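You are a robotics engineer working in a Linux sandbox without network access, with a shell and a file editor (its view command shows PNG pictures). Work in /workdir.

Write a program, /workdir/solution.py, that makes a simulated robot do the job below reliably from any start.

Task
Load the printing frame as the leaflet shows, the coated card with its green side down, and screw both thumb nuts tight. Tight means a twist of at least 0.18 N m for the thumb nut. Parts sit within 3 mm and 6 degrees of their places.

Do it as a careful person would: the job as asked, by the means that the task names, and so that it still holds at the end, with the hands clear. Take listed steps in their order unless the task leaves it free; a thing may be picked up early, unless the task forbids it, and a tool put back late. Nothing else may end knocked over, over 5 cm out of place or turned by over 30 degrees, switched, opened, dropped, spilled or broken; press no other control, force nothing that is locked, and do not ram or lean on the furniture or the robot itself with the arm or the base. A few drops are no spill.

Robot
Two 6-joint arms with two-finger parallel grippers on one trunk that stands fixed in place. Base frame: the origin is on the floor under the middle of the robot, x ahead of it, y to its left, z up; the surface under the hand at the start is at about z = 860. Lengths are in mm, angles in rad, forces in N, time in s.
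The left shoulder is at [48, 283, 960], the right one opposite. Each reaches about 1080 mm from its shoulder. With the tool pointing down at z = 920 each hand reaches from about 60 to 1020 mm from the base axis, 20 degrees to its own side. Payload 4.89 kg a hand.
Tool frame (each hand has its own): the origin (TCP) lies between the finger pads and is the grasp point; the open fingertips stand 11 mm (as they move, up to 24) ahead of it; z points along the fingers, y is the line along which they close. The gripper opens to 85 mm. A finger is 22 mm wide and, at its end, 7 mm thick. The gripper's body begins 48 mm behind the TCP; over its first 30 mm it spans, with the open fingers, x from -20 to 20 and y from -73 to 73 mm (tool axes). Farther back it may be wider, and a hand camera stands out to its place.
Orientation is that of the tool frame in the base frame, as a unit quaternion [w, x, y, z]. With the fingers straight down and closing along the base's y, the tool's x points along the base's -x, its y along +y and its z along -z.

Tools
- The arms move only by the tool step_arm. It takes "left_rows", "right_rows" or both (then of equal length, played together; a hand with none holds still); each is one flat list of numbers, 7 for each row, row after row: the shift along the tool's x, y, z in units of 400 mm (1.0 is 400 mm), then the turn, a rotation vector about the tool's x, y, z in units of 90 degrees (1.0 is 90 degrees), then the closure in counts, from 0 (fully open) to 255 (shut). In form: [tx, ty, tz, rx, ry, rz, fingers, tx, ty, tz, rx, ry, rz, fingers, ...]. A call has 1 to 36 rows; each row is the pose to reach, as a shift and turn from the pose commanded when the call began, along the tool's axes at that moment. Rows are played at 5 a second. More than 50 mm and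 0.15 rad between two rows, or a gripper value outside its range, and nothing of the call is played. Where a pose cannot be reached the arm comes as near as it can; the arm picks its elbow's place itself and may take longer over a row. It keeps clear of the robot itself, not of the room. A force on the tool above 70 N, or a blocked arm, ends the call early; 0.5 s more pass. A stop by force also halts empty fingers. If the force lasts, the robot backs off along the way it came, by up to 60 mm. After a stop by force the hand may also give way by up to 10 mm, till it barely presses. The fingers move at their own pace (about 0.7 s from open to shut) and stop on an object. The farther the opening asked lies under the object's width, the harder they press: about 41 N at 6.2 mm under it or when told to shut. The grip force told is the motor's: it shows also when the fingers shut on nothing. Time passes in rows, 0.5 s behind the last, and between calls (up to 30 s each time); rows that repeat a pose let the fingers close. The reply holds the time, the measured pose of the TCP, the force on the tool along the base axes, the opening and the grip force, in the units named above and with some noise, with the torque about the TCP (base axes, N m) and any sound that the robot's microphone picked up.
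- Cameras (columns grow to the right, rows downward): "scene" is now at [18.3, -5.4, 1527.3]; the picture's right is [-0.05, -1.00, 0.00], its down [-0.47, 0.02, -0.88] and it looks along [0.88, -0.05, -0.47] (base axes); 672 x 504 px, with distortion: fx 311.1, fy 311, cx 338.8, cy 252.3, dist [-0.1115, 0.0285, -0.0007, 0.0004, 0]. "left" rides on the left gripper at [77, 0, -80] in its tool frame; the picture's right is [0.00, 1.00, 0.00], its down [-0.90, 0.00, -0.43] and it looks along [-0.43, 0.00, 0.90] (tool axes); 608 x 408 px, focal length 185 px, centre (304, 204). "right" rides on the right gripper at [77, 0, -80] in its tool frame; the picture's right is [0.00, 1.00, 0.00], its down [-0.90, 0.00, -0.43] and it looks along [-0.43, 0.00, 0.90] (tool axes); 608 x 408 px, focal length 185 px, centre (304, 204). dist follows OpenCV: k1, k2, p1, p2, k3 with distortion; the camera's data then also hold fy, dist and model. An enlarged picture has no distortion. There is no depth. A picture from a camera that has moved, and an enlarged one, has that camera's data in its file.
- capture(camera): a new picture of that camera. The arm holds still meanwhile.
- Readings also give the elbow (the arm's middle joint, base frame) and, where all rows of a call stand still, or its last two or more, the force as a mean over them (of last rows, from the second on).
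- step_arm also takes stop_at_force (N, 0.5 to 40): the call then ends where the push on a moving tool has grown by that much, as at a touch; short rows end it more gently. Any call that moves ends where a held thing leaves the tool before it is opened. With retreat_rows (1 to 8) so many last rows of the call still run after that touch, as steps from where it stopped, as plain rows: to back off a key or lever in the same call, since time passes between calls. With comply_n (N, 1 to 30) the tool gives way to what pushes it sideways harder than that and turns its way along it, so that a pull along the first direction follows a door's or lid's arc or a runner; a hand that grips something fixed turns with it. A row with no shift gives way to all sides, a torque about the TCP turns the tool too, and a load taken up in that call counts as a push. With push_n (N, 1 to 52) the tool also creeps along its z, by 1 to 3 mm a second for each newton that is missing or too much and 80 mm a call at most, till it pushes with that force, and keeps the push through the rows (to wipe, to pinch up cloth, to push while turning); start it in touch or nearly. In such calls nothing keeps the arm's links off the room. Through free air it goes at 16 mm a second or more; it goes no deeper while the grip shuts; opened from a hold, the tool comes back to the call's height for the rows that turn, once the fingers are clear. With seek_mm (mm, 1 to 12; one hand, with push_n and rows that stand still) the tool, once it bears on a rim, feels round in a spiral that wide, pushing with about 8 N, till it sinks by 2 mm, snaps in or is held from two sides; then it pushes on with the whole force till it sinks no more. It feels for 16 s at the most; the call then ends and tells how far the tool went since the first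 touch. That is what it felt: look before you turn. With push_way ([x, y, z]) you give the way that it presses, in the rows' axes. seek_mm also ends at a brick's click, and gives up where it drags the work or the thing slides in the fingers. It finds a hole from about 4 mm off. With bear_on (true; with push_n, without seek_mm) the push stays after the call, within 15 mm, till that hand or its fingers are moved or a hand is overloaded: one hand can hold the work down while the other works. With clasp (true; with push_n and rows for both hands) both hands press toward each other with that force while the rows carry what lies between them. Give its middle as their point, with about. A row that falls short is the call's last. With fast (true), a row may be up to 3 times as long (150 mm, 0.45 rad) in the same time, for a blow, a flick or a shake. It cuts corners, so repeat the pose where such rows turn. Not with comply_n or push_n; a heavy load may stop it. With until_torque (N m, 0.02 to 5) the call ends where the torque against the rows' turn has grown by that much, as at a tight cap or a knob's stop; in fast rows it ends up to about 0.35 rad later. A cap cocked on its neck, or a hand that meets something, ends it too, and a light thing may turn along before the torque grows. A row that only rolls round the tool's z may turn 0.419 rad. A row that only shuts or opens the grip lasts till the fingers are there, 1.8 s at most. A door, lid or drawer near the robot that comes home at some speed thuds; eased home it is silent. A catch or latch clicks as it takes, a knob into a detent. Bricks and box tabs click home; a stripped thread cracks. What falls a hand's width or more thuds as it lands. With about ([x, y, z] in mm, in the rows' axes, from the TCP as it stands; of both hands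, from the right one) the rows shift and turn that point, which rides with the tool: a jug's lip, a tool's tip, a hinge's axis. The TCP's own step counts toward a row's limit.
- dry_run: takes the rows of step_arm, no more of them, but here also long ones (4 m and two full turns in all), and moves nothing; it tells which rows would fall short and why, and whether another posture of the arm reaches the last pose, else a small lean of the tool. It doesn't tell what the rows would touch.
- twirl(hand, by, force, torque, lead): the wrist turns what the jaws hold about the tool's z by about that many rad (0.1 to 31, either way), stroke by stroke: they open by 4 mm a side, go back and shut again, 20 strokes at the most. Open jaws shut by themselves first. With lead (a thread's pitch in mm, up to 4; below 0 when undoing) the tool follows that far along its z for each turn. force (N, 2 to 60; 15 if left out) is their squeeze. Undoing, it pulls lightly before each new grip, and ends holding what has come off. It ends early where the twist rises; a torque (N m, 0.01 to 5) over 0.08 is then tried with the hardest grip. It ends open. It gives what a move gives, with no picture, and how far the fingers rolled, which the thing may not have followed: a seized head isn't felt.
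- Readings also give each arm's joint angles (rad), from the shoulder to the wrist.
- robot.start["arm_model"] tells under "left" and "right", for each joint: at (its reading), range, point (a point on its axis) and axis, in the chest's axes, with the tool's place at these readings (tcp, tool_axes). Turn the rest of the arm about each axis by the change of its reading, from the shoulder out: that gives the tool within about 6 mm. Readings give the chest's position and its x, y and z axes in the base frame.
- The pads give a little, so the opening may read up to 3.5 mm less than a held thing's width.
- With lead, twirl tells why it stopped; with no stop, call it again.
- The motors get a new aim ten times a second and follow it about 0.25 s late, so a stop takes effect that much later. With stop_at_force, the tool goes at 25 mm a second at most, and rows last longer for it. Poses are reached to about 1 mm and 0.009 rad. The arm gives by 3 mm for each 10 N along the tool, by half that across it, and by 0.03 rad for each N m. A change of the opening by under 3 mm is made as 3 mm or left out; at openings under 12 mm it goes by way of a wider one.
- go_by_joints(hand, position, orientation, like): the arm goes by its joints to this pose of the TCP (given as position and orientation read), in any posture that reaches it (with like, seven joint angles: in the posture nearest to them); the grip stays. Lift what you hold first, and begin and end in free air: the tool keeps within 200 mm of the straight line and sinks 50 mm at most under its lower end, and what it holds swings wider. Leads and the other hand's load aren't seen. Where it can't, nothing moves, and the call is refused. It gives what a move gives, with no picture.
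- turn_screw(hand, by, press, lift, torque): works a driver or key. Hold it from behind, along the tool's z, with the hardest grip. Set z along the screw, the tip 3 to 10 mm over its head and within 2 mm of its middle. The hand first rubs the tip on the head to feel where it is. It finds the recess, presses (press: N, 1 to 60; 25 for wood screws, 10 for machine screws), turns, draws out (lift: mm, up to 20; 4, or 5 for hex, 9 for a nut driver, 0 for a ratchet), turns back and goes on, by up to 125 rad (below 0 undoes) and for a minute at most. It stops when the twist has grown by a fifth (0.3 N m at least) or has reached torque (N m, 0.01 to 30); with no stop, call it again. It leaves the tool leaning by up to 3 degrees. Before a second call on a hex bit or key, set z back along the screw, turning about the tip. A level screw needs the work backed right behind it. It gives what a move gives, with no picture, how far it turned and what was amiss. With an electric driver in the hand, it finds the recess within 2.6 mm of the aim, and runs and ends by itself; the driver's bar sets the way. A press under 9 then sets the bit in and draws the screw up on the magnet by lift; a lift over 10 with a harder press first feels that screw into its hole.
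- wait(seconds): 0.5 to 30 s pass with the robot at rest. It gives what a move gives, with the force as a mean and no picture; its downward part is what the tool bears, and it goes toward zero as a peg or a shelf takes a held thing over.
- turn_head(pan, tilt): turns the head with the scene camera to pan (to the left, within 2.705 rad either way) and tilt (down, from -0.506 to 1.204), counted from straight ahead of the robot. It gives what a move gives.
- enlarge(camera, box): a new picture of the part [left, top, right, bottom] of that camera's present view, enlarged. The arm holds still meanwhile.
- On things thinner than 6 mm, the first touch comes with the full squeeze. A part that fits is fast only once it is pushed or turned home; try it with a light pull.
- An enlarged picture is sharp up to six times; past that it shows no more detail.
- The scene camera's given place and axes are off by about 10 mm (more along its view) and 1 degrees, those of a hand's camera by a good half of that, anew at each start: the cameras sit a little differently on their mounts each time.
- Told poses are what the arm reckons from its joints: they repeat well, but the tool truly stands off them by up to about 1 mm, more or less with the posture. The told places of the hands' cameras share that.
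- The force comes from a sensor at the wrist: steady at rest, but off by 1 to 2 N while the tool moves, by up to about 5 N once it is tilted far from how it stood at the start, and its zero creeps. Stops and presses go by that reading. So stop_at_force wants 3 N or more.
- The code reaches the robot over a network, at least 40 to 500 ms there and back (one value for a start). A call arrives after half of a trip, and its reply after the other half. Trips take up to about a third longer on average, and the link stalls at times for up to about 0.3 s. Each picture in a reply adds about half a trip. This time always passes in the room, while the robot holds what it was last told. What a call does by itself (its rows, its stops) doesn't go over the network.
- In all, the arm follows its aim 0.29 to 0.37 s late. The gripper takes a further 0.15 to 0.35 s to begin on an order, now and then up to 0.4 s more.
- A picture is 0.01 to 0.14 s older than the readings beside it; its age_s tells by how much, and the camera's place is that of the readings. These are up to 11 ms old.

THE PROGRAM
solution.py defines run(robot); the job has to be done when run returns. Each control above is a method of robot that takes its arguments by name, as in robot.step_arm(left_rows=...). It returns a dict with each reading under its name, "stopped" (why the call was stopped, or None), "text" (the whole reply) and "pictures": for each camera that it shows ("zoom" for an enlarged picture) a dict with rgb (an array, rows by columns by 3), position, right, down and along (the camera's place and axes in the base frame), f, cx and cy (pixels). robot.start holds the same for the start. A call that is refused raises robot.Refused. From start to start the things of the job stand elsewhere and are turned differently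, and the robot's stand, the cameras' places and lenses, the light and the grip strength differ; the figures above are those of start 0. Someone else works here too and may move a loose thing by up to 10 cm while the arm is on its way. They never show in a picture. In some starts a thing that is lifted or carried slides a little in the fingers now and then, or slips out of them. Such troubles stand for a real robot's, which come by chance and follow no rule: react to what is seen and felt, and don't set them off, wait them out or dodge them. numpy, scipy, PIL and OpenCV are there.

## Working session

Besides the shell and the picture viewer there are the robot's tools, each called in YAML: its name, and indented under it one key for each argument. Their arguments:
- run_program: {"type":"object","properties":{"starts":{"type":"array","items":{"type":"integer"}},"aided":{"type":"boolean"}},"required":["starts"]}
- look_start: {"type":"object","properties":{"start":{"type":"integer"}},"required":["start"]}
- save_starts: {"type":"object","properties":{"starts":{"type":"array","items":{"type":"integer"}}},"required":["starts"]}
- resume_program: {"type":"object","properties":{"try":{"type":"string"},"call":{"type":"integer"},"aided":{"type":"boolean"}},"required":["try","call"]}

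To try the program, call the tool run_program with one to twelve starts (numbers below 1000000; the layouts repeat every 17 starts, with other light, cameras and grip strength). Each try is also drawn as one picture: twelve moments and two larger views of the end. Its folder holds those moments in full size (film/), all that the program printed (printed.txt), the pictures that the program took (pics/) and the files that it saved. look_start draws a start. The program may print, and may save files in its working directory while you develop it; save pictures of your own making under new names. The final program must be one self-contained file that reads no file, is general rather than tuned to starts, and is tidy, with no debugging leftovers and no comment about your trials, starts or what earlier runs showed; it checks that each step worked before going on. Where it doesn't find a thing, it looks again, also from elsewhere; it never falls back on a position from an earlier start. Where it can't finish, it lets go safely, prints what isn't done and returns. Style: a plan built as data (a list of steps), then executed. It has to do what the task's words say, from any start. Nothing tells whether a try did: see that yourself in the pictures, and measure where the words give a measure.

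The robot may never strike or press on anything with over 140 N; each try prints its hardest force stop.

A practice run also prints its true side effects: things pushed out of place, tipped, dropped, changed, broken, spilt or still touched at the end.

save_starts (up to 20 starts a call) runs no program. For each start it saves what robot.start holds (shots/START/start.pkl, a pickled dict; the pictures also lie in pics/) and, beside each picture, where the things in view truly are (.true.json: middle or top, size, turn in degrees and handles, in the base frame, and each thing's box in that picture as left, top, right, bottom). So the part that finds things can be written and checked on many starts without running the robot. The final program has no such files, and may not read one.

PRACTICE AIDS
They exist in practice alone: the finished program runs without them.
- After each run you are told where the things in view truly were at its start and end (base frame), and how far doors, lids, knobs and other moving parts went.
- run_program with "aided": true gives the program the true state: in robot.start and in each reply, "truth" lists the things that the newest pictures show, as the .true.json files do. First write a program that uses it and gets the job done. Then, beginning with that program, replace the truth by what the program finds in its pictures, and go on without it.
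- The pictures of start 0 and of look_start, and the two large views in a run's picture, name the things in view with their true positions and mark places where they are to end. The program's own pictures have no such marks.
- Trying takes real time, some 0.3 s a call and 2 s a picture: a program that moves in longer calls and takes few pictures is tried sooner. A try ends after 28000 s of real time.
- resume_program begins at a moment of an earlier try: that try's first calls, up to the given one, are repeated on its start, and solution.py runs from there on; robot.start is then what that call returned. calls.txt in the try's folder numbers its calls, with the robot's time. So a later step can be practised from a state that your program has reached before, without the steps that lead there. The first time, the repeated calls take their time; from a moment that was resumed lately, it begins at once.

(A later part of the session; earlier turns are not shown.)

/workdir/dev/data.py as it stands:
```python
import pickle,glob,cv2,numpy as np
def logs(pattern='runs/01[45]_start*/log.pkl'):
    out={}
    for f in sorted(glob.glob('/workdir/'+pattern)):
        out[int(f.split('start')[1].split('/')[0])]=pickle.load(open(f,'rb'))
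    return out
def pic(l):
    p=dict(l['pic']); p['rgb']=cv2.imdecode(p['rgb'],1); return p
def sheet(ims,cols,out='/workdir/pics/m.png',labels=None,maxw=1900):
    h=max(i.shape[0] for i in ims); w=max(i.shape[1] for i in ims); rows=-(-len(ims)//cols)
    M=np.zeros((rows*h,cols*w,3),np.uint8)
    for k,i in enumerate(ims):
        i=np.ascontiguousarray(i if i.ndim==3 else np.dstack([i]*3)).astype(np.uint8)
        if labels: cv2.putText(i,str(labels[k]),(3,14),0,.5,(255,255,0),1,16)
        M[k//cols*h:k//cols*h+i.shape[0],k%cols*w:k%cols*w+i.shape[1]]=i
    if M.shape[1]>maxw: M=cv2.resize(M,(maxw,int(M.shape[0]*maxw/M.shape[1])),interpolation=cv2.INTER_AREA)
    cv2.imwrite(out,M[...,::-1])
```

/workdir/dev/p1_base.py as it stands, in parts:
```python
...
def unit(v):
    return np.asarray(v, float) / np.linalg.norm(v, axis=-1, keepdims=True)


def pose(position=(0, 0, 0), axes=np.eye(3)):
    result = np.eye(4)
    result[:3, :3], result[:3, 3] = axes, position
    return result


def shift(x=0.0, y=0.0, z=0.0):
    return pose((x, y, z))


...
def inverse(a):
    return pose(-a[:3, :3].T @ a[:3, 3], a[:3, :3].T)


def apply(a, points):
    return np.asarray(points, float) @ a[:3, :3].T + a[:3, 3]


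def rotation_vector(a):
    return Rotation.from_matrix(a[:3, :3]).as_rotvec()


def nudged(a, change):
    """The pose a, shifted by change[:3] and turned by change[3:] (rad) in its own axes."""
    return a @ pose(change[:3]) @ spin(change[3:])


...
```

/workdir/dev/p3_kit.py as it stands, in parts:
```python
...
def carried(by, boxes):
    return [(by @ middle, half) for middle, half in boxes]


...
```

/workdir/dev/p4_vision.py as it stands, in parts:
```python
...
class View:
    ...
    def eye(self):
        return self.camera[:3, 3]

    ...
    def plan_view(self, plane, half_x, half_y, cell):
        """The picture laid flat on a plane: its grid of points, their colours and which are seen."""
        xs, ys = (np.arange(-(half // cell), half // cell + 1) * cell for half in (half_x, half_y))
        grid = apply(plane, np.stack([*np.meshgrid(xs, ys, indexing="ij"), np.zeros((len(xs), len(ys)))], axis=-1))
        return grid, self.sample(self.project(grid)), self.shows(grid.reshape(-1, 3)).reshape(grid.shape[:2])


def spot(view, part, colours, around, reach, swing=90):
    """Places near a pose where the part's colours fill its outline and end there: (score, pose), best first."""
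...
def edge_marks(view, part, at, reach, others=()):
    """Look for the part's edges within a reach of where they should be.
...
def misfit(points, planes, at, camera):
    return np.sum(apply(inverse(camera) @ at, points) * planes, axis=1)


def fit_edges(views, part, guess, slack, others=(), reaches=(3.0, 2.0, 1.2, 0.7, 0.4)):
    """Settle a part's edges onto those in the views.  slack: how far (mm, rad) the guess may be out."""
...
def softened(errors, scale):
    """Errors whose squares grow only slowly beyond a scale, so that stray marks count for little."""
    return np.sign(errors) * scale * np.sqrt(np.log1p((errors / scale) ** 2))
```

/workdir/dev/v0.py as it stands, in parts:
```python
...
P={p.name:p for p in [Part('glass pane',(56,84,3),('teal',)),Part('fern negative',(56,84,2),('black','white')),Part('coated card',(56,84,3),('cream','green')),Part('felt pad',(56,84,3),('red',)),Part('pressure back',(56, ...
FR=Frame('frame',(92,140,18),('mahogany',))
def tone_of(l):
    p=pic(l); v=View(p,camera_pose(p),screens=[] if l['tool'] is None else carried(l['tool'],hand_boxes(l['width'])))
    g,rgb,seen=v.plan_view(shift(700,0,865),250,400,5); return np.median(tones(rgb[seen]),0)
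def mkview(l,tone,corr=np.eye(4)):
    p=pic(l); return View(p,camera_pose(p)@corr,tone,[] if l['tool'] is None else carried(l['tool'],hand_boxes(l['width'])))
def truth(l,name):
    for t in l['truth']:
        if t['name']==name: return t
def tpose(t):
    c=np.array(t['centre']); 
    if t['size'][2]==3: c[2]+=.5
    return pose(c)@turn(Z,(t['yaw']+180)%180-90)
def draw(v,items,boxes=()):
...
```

View /workdir/pics/m.png

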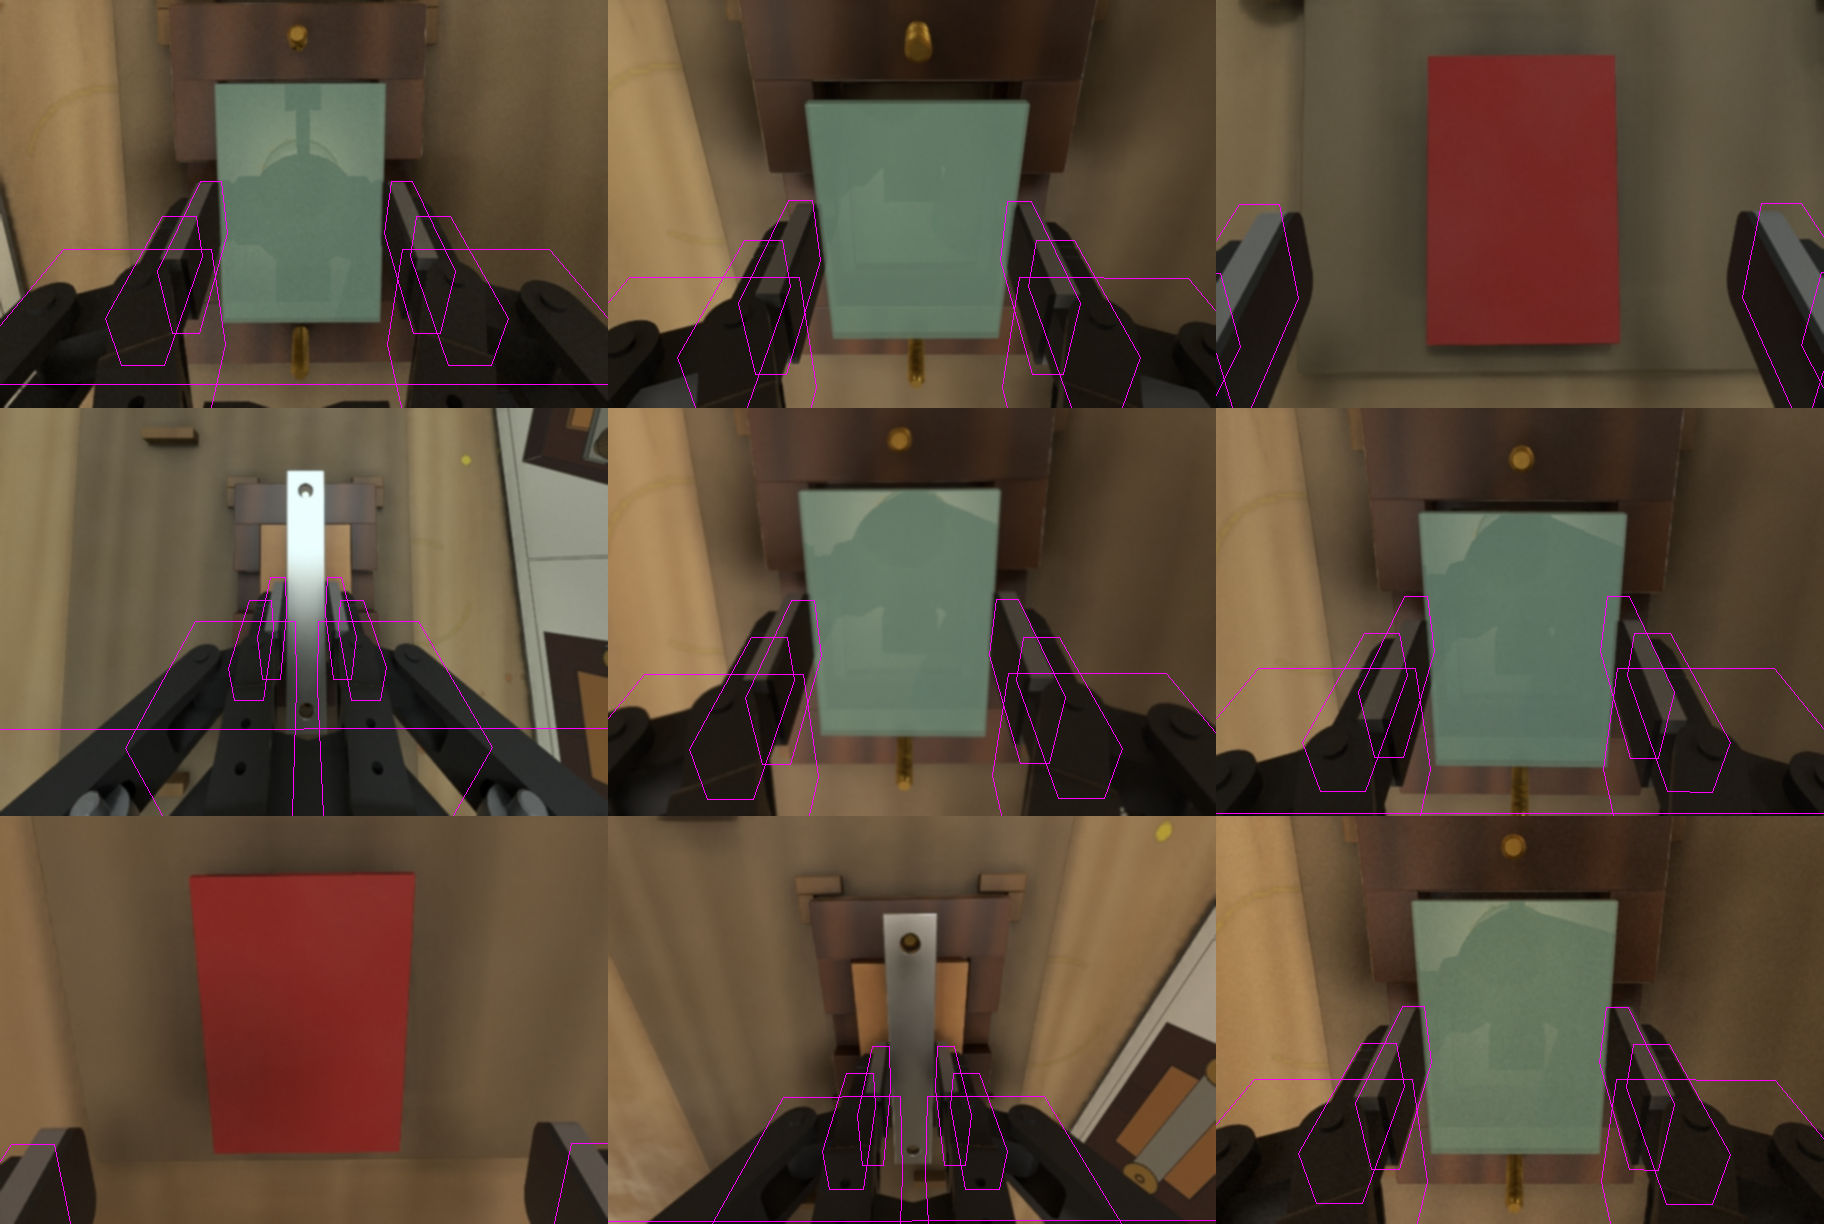

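```bash
cd /workdir/dev; cat >> p4_vision.py <<'E'


def mount_correction(views, sightings, part):
    """How the camera truly sits on its mount, from one still part that it saw from several sides."""
    marks = [edge_marks(view, part, at, 0.4)[:2] for view, at in zip(views, sightings)]

    def residuals(trial):
        correction, at = nudged(np.eye(4), trial[:6]), nudged(sightings[0], trial[6:])
        errors = [softened(misfit(*mark, at, view.camera @ correction), 1.0) for mark, view in zip(marks, views)]
        return np.concatenate(errors + [trial[:6] / (5, 5, 10, 0.01, 0.01, 0.01), at[:2, 2] / 0.005])
    result = least_squares(residuals, np.zeros(12), x_scale="jac")
    return nudged(np.eye(4), result.x[:6]), nudged(sightings[0], result.x[6:]), np.sqrt(np.mean(result.fun[:-8] ** 2))
E
cat > v1.py <<'E'
exec(open('v0.py').read())
import time
D=logs(); ims=[]; CAL={}
def locate0(v,p,around,reach,slack,swing=90):
    best=None
    for sc,g in spot(v,p,p.colours,around,reach,swing)[:1]:
        at,sup=fit_edges([v],p,g,np.array(slack),reaches=(6,4,3,2,1.2,.7,.4))
        best=(at,sup,sc)
    return best
for s,L in D.items():
    tn={l['cam']:tone_of(l) for l in L if l['tag'] in('scene all','survey')}
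    for cam,n in (('left','coated card'),('right','felt pad')):
        ls=[l for l in L if l['tag']=='cal '+n]; vs=[mkview(l,tn[cam]) for l in ls]; T=tpose(truth(ls[0],n))
        t0=time.time()
        r=[locate0(v,P[n],T,(30,30),(10,10,20,.05,.05,.2),20) for v in vs]
        corr,at,rms=mount_correction(vs,[x[0] for x in r],P[n])
        CAL[s,cam]=(corr,tn[cam])
        print(s,cam,'sup',np.array([x[1] for x in r]),'sc',np.array([x[2] for x in r]),'corr',corr[:3,3],np.degrees(rotation_vector(corr)),'err',(inverse(T)@at)[:3,3],np.degrees(rotation_vector(inverse(T)@at)),'rms %.2f'%rms,round(time.time()-t0,1))
pickle.dump(CAL,open('cal.pkl','wb'))
E
python3 v1.py
```

```text
11 left sup [1. 1. 1. 1.] sc [1.   0.98 1.   1.  ] corr [ 1.62  2.52 -3.35] [0.3  0.07 0.09] err [0.53 0.75 0.1 ] [-0.12  0.03  0.23] rms 0.13 0.5
11 right sup [1.   1.   0.98 1.  ] sc [0.91 0.94 0.91 0.91] corr [1.43 3.78 4.56] [ 0.17 -0.29 -0.07] err [ 1.17  0.03 -0.06] [ 0.14  0.11 -0.1 ] rms 0.13 0.4
2 left sup [1. 1. 1. 1.] sc [1.   0.97 1.   1.  ] corr [-1.2   2.16 -2.21] [ 0.15 -0.09 -0.18] err [-0.56  0.95  0.53] [ 0.03 -0.08 -0.01] rms 0.15 0.4
2 right sup [1.   1.   0.82 0.98] sc [0.95 0.97 0.94 0.94] corr [-0.57 -2.91 -9.79] [-0.13  0.02  0.33] err [-0.94  0.7  -0.42] [ 0.2   0.15 -0.27] rms 0.16 0.4
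100 left sup [1.   0.77 1.   1.  ] sc [0.99 0.99 1.   0.99] corr [1.7  3.35 1.04] [-0.16 -0.2   0.39] err [ 0.36 -0.63 -0.37] [-0.07 -0.8   0.17] rms 0.21 0.4
100 right sup [1.   1.   0.87 1.  ] sc [0.66 0.67 0.66 0.67] corr [-4.32  2.33 19.62] [-0.09 -0.25 -0.45] err [ 0.08 -2.55 -0.29] [-0.07  0.26 -0.2 ] rms 0.22 0.5
101 left sup [1. 1. 1. 1.] sc [0.86 0.7  0.88 0.88] corr [ 0.02 -3.18  4.52] [ 0.69 -0.26  0.16] err [-0.74  0.01 -0.28] [ 0.03 -0.08 -0.32] rms 0.14 0.5
101 right sup [1.   1.   0.92 1.  ] sc [0.89 0.89 0.89 0.89] corr [  0.25   2.44 -14.8 ] [-0.17 -0.26  0.92] err [-1.03 -0.6   0.88] [ 0.15  0.03 -0.07] rms 0.14 0.4
103 left sup [1. 1. 1. 1.] sc [0.93 0.93 0.97 0.92] corr [0.68 2.94 2.78] [ 0.4  -0.06  0.41] err [ 0.14 -0.08  0.82] [-0.04 -0.13 -0.2 ] rms 0.16 0.4
103 right sup [1. 1. 1. 1.] sc [0.94 0.93 0.95 0.95] corr [ 0.84 10.71 -0.54] [-0.06 -0.28 -0.23] err [-0.12 -0.71  0.87] [-0.02 -0.03  0.15] rms 0.12 0.4
105 left sup [1. 1. 1. 1.] sc [0.99 0.98 0.98 0.97] corr [ 4.85  0.98 -6.33] [ 0.38  0.32 -0.07] err [ 0.63 -0.06 -0.04] [ 0.11 -0.04  0.12] rms 0.15 0.4
105 right sup [1.   1.   0.88 1.  ] sc [1.   0.97 1.   1.  ] corr [-6.17  3.12 -1.79] [-0.65  0.53  0.08] err [ 1.71 -0.4   0.2 ] [0.03 0.08 0.13] rms 0.14 0.4
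108 left sup [1.   0.81 1.   1.  ] sc [1.   0.96 1.   1.  ] corr [ 7.5   0.51 -0.88] [0.49 0.44 0.17] err [-0.02  0.7  -1.05] [-0.04 -0.75  0.15] rms 0.21 0.5
108 right sup [1.   1.   0.81 1.  ] sc [1.   0.97 1.   1.  ] corr [-0.56 -2.98 -2.83] [-0.15  0.37  0.27] err [ 0.53  0.31 -0.53] [0.15 0.27 0.09] rms 0.15 0.4
109 left sup [0.97 0.96 0.77 0.9 ] sc [1.   0.69 0.99 1.  ] corr [-0.1  -8.9  -1.88] [ 0.18 -0.04  0.03] err [ 0.75 -1.26  0.39] [ 0.   -0.02  0.38] rms 0.20 0.5
109 right sup [1.   1.   0.91 0.99] sc [0.98 0.98 0.98 0.98] corr [ 0.43 -4.4  -5.31] [-0.22 -0.01  0.12] err [ 1.02 -0.74 -0.9 ] [-0.12  0.11  0.15] rms 0.13 0.4
```

```bash
cd /workdir/dev; cat > v2.py <<'E'
exec(open('v0.py').read())
import time,sys
D=logs(); ims=[]; lb=[]; CAL=pickle.load(open('cal.pkl','rb'))
def six(a): return np.r_[a[:3,3],np.degrees(rotation_vector(a))]
for s in map(int,sys.argv[1:]):
    L=D[s]
    for l in L:
        k,_,n=l['tag'].partition(' ')
        if k not in('look','grip','lift','over','near','placed'): continue
        corr,tn=CAL[s,l['cam']]; v=mkview(l,tn,corr); p=P[n]; t=truth(l,n)
        if t is None: print('notruth',l['tag']); continue
        T=tpose(t); out=f"{s} {l['tag'][:18]:18s}"
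        ft=truth(l,'printing frame'); items=[]
        if ft: F=pose([*ft['centre'][:2],886])
        others=carried(F,FR.body) if ft else []
        c=spot(v,p,p.colours,T,(8,8),10)
        if c:
            at,sup=fit_edges([v],p,c[0][1],np.array([3,3,3,.05,.05,.05]),others); items.append((p,at))
            out+=f" sc {c[0][0]:.2f} sup {sup:.2f} e {six(inverse(T)@at).round(1)}"
            if k in('grip','lift','over','near'): out+=f" h {(inverse(l['tool'])@at)[:3,3].round(1)}"
        else: out+=' nospot'; at=T
        if ft and k in('over','near','placed'):
            fa,fs=fit_edges([v],FR,F,np.array([3,3,3,.004,.004,.02]),carried(at,p.body)); items.append((FR,fa))
            out+=f" F {fs:.2f} {six(inverse(F)@fa)[[0,1,2,5]].round(1)}"
        print(out)
        if k in('near','placed'): ims.append(draw(v,items)); lb.append(l['tag'])
sheet(ims[:12],3,labels=lb)
E
python3 v2.py 100 108
```

```text
100 look glass pane    sc 0.97 sup 1.00 e [ 0.6  0.  -0.9 -0.3  0.2  0.2]
100 grip glass pane    sc 0.88 sup 0.92 e [ 1.1  0.4 -1.4 -0.4  1.2  0.3] h [-0.5 -0.7 17.7]
100 lift glass pane    sc 0.89 sup 0.93 e [ 0.4  0.3 -1.1 -0.4  0.9  0.1] h [-0.6 -0.5 18.1]
100 over glass pane    sc 0.89 sup 0.93 e [ 1.1 -0.1 -0.8 -0.7  1.2  0.2] h [-0.4 -0.4 17.3] F 0.80 [ 0.8  0.4  0.2 -0.1]
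100 near glass pane    sc 0.89 sup 0.94 e [ 1.3 -0.3 -0.3 -0.7  1.2  0.2] h [-0.3 -0.4 17.5] F 0.76 [ 0.5  0.8 -1.6 -0. ]
100 placed glass pane  sc 0.99 sup 0.98 e [ 0.2 -0.9  0.2 -1.   0.1 -0. ] F 0.86 [ 0.7 -0.4 -0.6  0.2]
100 look fern negative sc 1.00 sup 0.86 e [ 0.3  0.5 -4.4  2.6 -0.5 -0.2]
100 grip fern negative sc 0.89 sup 0.95 e [ 0.9  1.  -2.8  1.2 -0.2  0. ] h [-1.4  0.  20.3]
100 lift fern negative sc 0.88 sup 0.90 e [ 0.7  0.9 -3.2  0.9 -0.3 -0. ] h [-1.6 -0.2 20.3]
100 over fern negative sc 0.82 sup 0.94 e [ 1.3  0.5 -1.   0.5  0.4  0.5] h [-0.7 -0.7 18.9] F 0.88 [0.9 0.2 0.5 0.2]
100 near fern negative sc 0.78 sup 0.95 e [ 0.5 -0.7  0.3 -1.2 -0.1  0.3] h [-0.2 -0.4 17.3] F 0.79 [ 0.5  0.3 -1.   0.2]
100 placed fern negati sc 0.85 sup 0.87 e [ 0.2  0.6 -0.9 -1.6 -0.3  0.4] F 0.91 [ 0.6 -0.4 -0.7  0.2]
100 look coated card   sc 0.98 sup 1.00 e [ 0.4 -0.8 -0.4  0.5 -0.4  0.1]
100 grip coated card   sc 0.92 sup 1.00 e [-0.1 -0.7 -1.2  0.1 -0.1 -0.2] h [26.8 -0.4 28.9]
100 lift coated card   sc 0.93 sup 1.00 e [-0.  -1.2 -0.8 -0.4 -0.1 -0.2] h [26.4 -0.2 28.8]
100 over coated card   sc 0.80 sup 0.99 e [-0.4 -2.3 -0.2  0.3 -0.2 -0.1] h [ 1.6 -0.5 17.3] F 0.85 [-0.4 -3.  -1.5 -0.2]
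100 near coated card   sc 0.76 sup 1.00 e [-0.6 -2.3 -0.7  0.4 -0.2 -0.1] h [ 1.8 -0.2 17.7] F 0.99 [-0.4 -2.  -1.2 -0.3]
100 placed coated card sc 0.85 sup 1.00 e [ 0.5 -3.4 -0.9  5.8 -0.1 -0.2] F 0.87 [-0.1 -2.6 -0.8 -0.2]
108 look glass pane    sc 1.00 sup 0.98 e [ 0.3  1.3 -1.  -0.1 -0.2  0.1]
108 grip glass pane    sc 0.88 sup 1.00 e [-0.4  1.3 -1.6 -0.2  0.1  0.2] h [-2.5  0.1 18.7]
108 lift glass pane    sc 0.87 sup 0.98 e [ 0.4  1.3 -1.5 -0.1  0.1  0.2] h [-2.4  0.  18.7]
108 over glass pane    sc 0.88 sup 1.00 e [-0.3  1.8 -1.7 -0.2  0.1  0.2] h [-2.4  0.2 18.8] F 0.81 [-0.   1.3 -0.6  0.3]
108 near glass pane    sc 0.89 sup 1.00 e [-0.   1.2 -1.6 -0.2  0.   0.2] h [-2.5 -0.1 18.5] F 0.88 [ 0.4  1.8 -1.6  0.3]
108 placed glass pane  sc 0.98 sup 0.95 e [ 1.1  2.9 -0.4  0.2  0.8  0.3] F 0.95 [ 0.3  0.9 -1.1  0.1]
108 look fern negative sc 0.99 sup 0.86 e [-0.1  2.7 -4.4  1.9 -0.6 -0.1]
108 grip fern negative sc 0.89 sup 0.98 e [ 0.2  1.8 -1.3 -0.1 -0.3  0.2] h [-2.  -0.1 18.9]
108 lift fern negative sc 0.88 sup 0.94 e [ 0.2  1.7 -0.9 -0.2 -0.4  0.2] h [-2.  -0.2 18.7]
108 over fern negative sc 0.86 sup 0.93 e [-0.3  2.1 -1.4  0.  -0.4  0.2] h [-2.1 -0.4 19.1] F 0.83 [ 0.   1.  -0.5  0.3]
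108 near fern negative sc 0.86 sup 0.95 e [-0.5  1.4 -1.7 -0.1 -0.4  0. ] h [-1.7  0.2 18.8] F 0.89 [ 0.2  1.3 -1.8  0.2]
108 placed fern negati sc 0.92 sup 0.84 e [0.2 2.2 0.7 0.3 0.4 0.4] F 0.92 [ 0.2  0.6 -1.1  0.2]
108 look coated card   sc 1.00 sup 1.00 e [ 0.   0.8 -1.3  0.2 -0.3  0.2]
108 grip coated card   sc 0.93 sup 1.00 e [-0.   0.8 -1.6 -0.   0.5 -0.2] h [27.6  0.2 30. ]
108 lift coated card   sc 0.93 sup 1.00 e [ 0.1  0.9 -1.3  0.   0.5 -0.1] h [27.3  0.2 30.3]
108 over coated card   sc 0.78 sup 1.00 e [ 0.6  0.  -0.9 -0.   0.3 -0. ] h [ 2.9  1.1 16.8] F 0.79 [ 0.3 -0.3 -2.2  0.1]
108 near coated card   sc 0.74 sup 1.00 e [ 1.1 -0.4 -0.4  0.1  0.1 -0. ] h [ 2.8  0.9 16.7] F 0.81 [ 0.4 -0.6 -1.5 -0.1]
108 placed coated card sc 0.92 sup 1.00 e [ 0.2  0.7 -0.2  0.1  0.2 -0.1] F 0.79 [ 0.6  0.4 -0.4  0.2]
108 look felt pad      sc 1.00 sup 0.88 e [ 0.2  0.4 -0.6  0.   0.4 -0. ]
108 grip felt pad      sc 0.90 sup 1.00 e [ 0.6  0.3 -1.3  0.   0.6 -0. ] h [ 1.1  0.6 17.8]
108 lift felt pad      sc 0.90 sup 0.83 e [ 0.3 -0.1 -0.6  0.2  0.6 -0.1] h [ 1.2  0.9 18.2]
108 over felt pad      sc 0.86 sup 0.90 e [ 1.1  0.1 -1.1 -0.1  0.7 -0.1] h [ 1.9  0.5 17.9] F 0.88 [ 0.3 -0.2 -1.5  0. ]
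108 near felt pad      sc 0.80 sup 0.96 e [ 0.6  0.5 -0.6 -0.2  0.4 -0. ] h [ 1.3  0.8 17.6] F 0.90 [ 0.7 -0.3 -1.2  0.2]
108 placed felt pad    sc 0.78 sup 0.98 e [ 0.4  0.1 -0.4  0.2  0.3 -0. ] F 0.81 [ 0.6 -0.1 -1.3  0.2]
108 look pressure back sc 0.97 sup 1.00 e [ 0.5  0.4 -0.5  0.   0.3  0. ]
108 grip pressure back sc 0.85 sup 1.00 e [ 0.4  0.4 -0.1 -0.1  0.5  0.3] h [ 1.1  0.8 15.8]
108 lift pressure back sc 0.81 sup 0.99 e [ 0.6  0.5  0.  -0.2  0.4  0.3] h [ 1.2  1.1 15.8]
108 over pressure back sc 0.80 sup 1.00 e [ 0.9 -0.1 -0.3 -0.   0.4  0.3] h [ 0.7  0.9 15.6] F 0.92 [ 0.4  0.  -1.2 -0.1]
108 near pressure back sc 0.80 sup 1.00 e [ 0.8  0.  -0.  -0.   0.5  0.3] h [ 0.9  0.7 15.6] F 0.81 [ 0.4 -0.4 -1.3  0.1]
108 placed pressure ba sc 0.84 sup 0.85 e [ 0.9  1.1 -0.1  0.1  0.4  0.3] F 0.87 [ 0.8 -0.2 -1.7  0.3]
108 look pressure bar  sc 0.97 sup 0.94 e [ 0.3  0.3 -1.2 -0.9  0.3 -0.1]
108 grip pressure bar  sc 0.68 sup 0.95 e [ 0.3  0.2 -1.1 -0.6  0.1 -0.3] h [-0.5  0.7 22.2]
108 lift pressure bar  sc 0.67 sup 0.91 e [-0.  -0.  -2.  -1.1  0.2 -0.4] h [-0.6  0.6 22.8]
108 over pressure bar  sc 0.67 sup 0.95 e [ 0.2 -0.2 -1.7 -0.9  0.1 -0.4] h [-0.6  0.6 22.4] F 0.88 [ 0.6 -0.5 -2.2  0.3]
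108 near pressure bar  sc 0.67 sup 0.94 e [ 0.6 -0.1 -1.8 -0.6 -0.2 -0.3] h [-0.7  1.  22.8] F 0.85 [ 0.8 -0.6 -2.2  0.1]
108 placed pressure ba sc 0.91 sup 0.92 e [ 0.5  0.2 -2.  -1.   0.1 -0.1] F 0.70 [ 0.7 -0.5 -1.6  0.2]
```

View /workdir/pics/m.png

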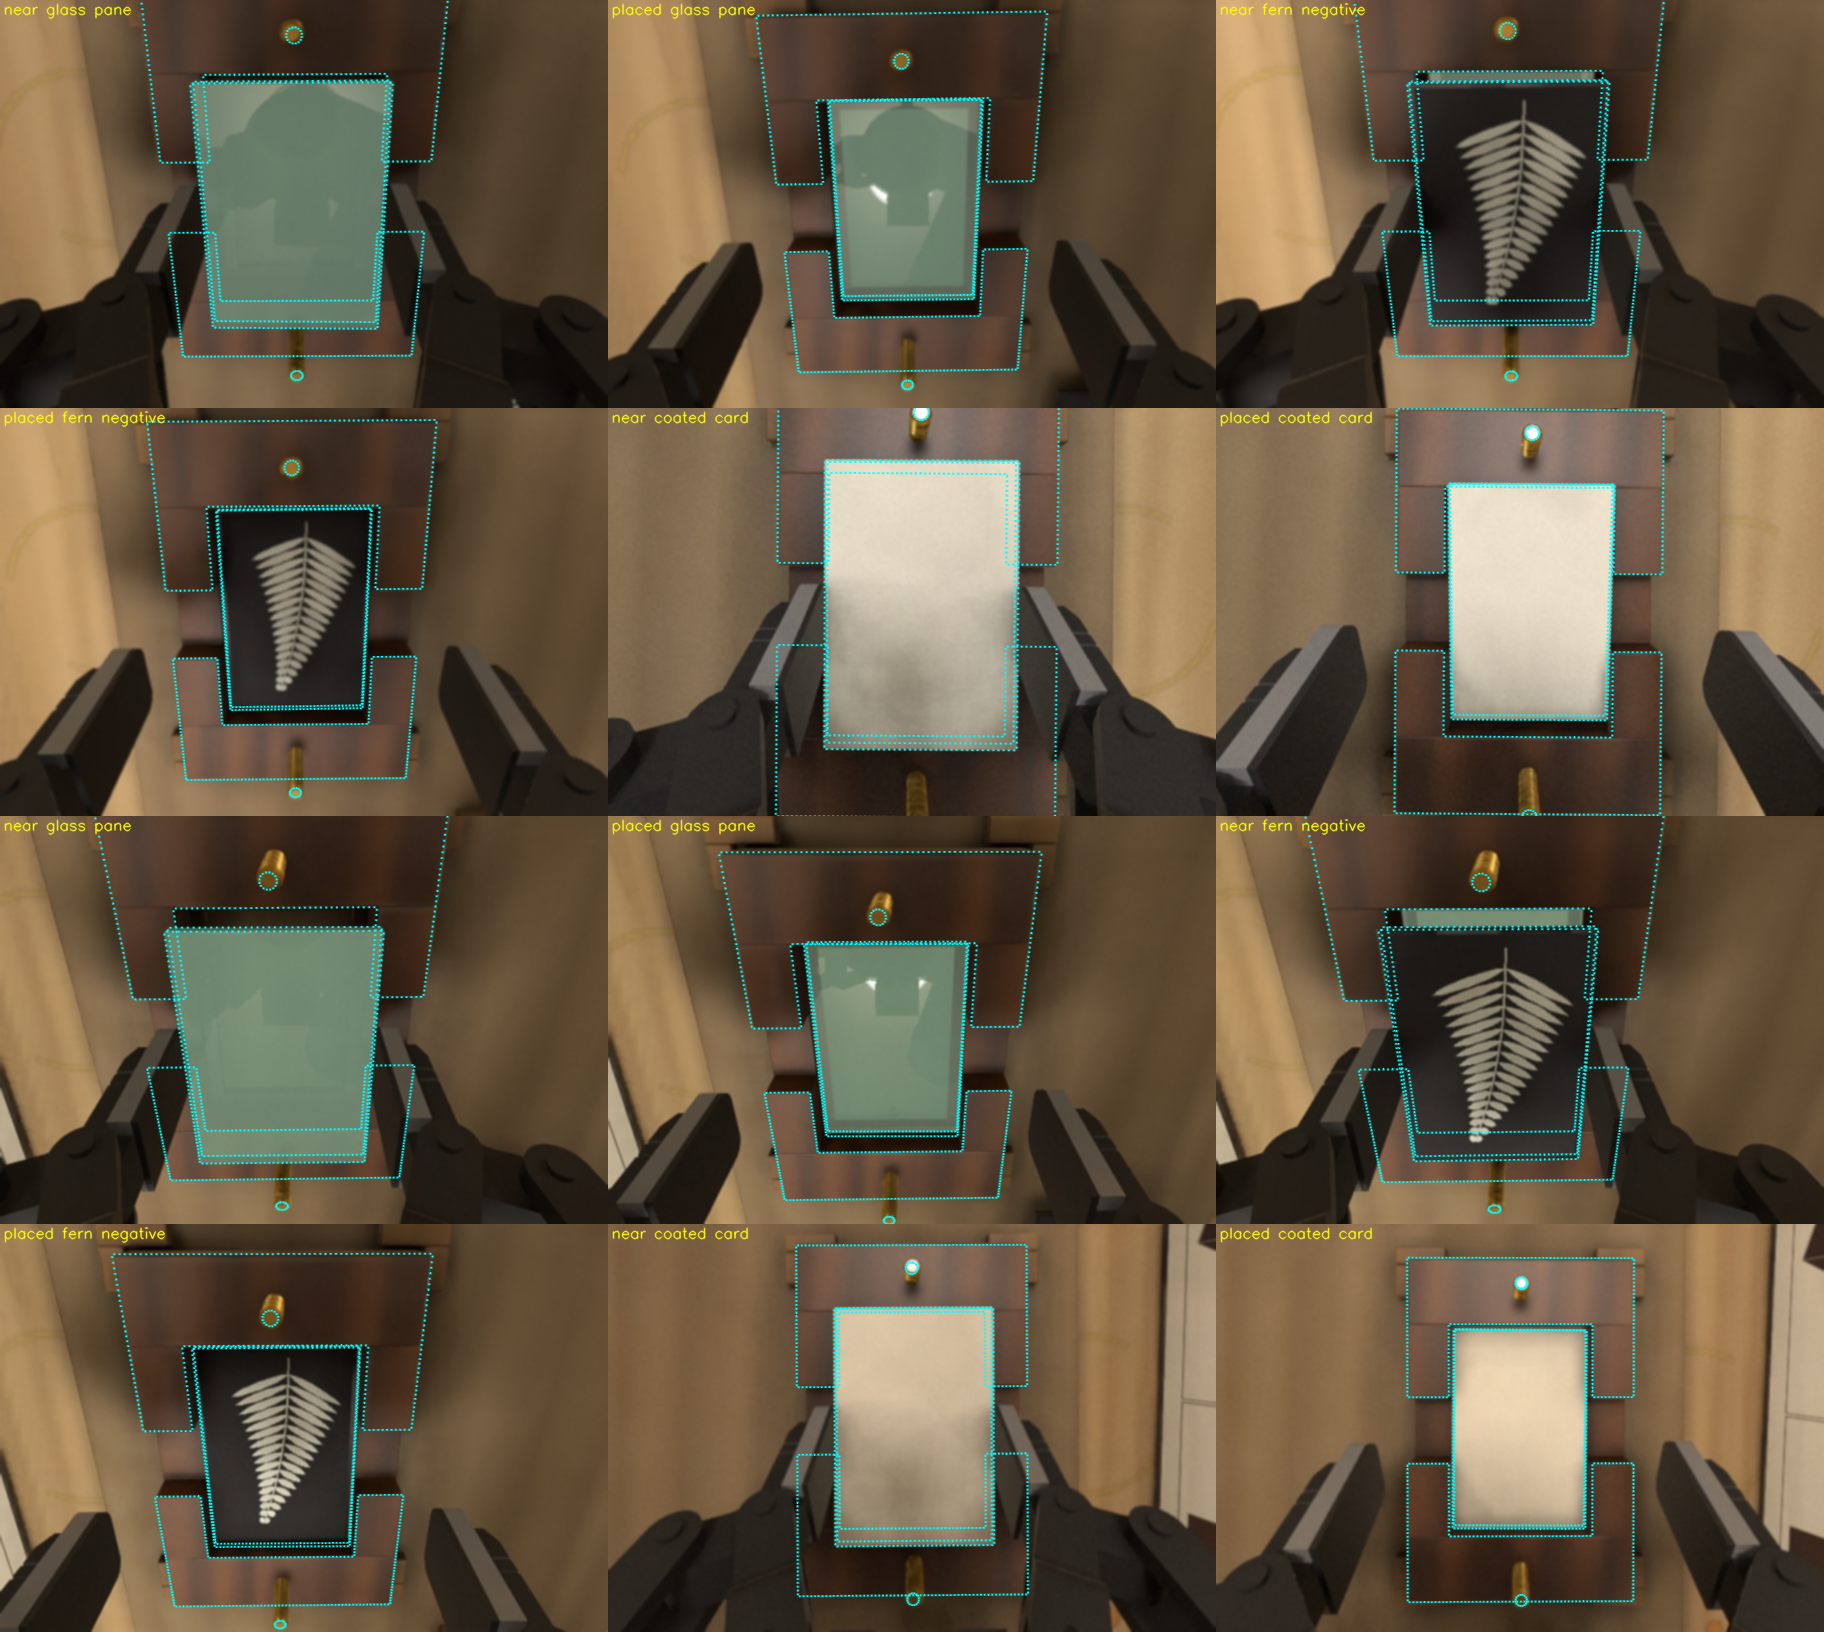

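```bash
cd /workdir/dev; cat > v3.py <<'E'
exec(open('v0.py').read())
D=logs(); CAL=pickle.load(open('cal.pkl','rb'))
ims=[]
for s in (100,108,2,11):
    for l in D[s]:
        if l['tag'] in('look fern negative',):
            corr,tn=CAL[s,l['cam']]; v=mkview(l,tn,corr); T=tpose(truth(l,'fern negative'))
            g,rgb,seen=v.plan_view(T@shift(z=1),34,48,.2); ims.append(np.clip(rgb*2,0,255))
sheet(ims,4)
# frame geometry residuals
res={}
for s,L in D.items():
    for l in L:
        k,_,n=l['tag'].partition(' ')
        ft=truth(l,'printing frame')
        if k!='placed' or not ft or n=='pressure bar': continue
        corr,tn=CAL[s,l['cam']]; v=mkview(l,tn,corr); F=pose([*ft['centre'][:2],885])
        o=carried(tpose(truth(l,n)),P[n].body)
        fa,fs=fit_edges([v],FR,F,np.array([3,3,3,.004,.004,.02]),o)
        res.setdefault('z',[]).append(fa[2,3])
        pts,pl,_=edge_marks(v,FR,fa,.6,o)
        M=inverse(v.camera)@fa; nrm=pl@M[:3,:3]; e=misfit(pts,pl,fa,v.camera)
        for key,m,ax in (('outer_x',np.isclose(abs(pts[:,0]),46),0),('outer_y',np.isclose(abs(pts[:,1]),70),1),('inner_x',np.isclose(abs(pts[:,0]),POCKET_HALF[0]),0),('inner_y',np.isclose(abs(pts[:,1]),POCKET_HALF[1]),1),('notch',np.isclose(abs(pts[:,1]),13.5),1)):
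            if m.any(): res.setdefault(key,[]).append(np.median(-e[m]/nrm[m,ax]*np.sign(pts[m,ax])))
        eye=apply(inverse(fa),v.eye)
        for y in STUD_PLACES:
            m=(pts[:,2]>5)&(np.sign(pts[:,1])==np.sign(y))
            if m.sum()>12:
                rad=unit((pts[m]-[0,y,0])*[1,1,0]); A=np.c_[nrm[m,0],nrm[m,1],(nrm[m]*rad).sum(1)]
                d=np.linalg.lstsq(A,-e[m],rcond=None)[0]; slope=(y-eye[1])/(eye[2]-21)
                res.setdefault('stud',[]).append([slope*np.sign(y),d[1]*np.sign(y),d[2]])
for k,v in res.items():
    v=np.array(v)
    if k=='stud': print('stud dz,dy',np.polyfit(v[:,0],v[:,1],1),'dr',np.median(v[:,2]))
    else: print(k,len(v),np.median(v).round(2),v.std().round(2))
print(truth(D[108][22],'printing frame'))
E
python3 v3.py
```

```text
z 33 885.72 1.01
outer_x 33 0.0 0.05
outer_y 30 -0.05 0.13
inner_x 33 0.09 0.11
inner_y 33 0.04 0.15
notch 33 -0.02 0.11
stud dz,dy [0.29 0.19] dr 0.019230617444893527
{'name': 'printing frame', 'centre': [825.0, 31.0, 887.0], 'size': [140.0, 92.0, 39.0], 'yaw': -90.0, 'tilt': 0, 'foot_top_z': [868.0, 907.0]}
```

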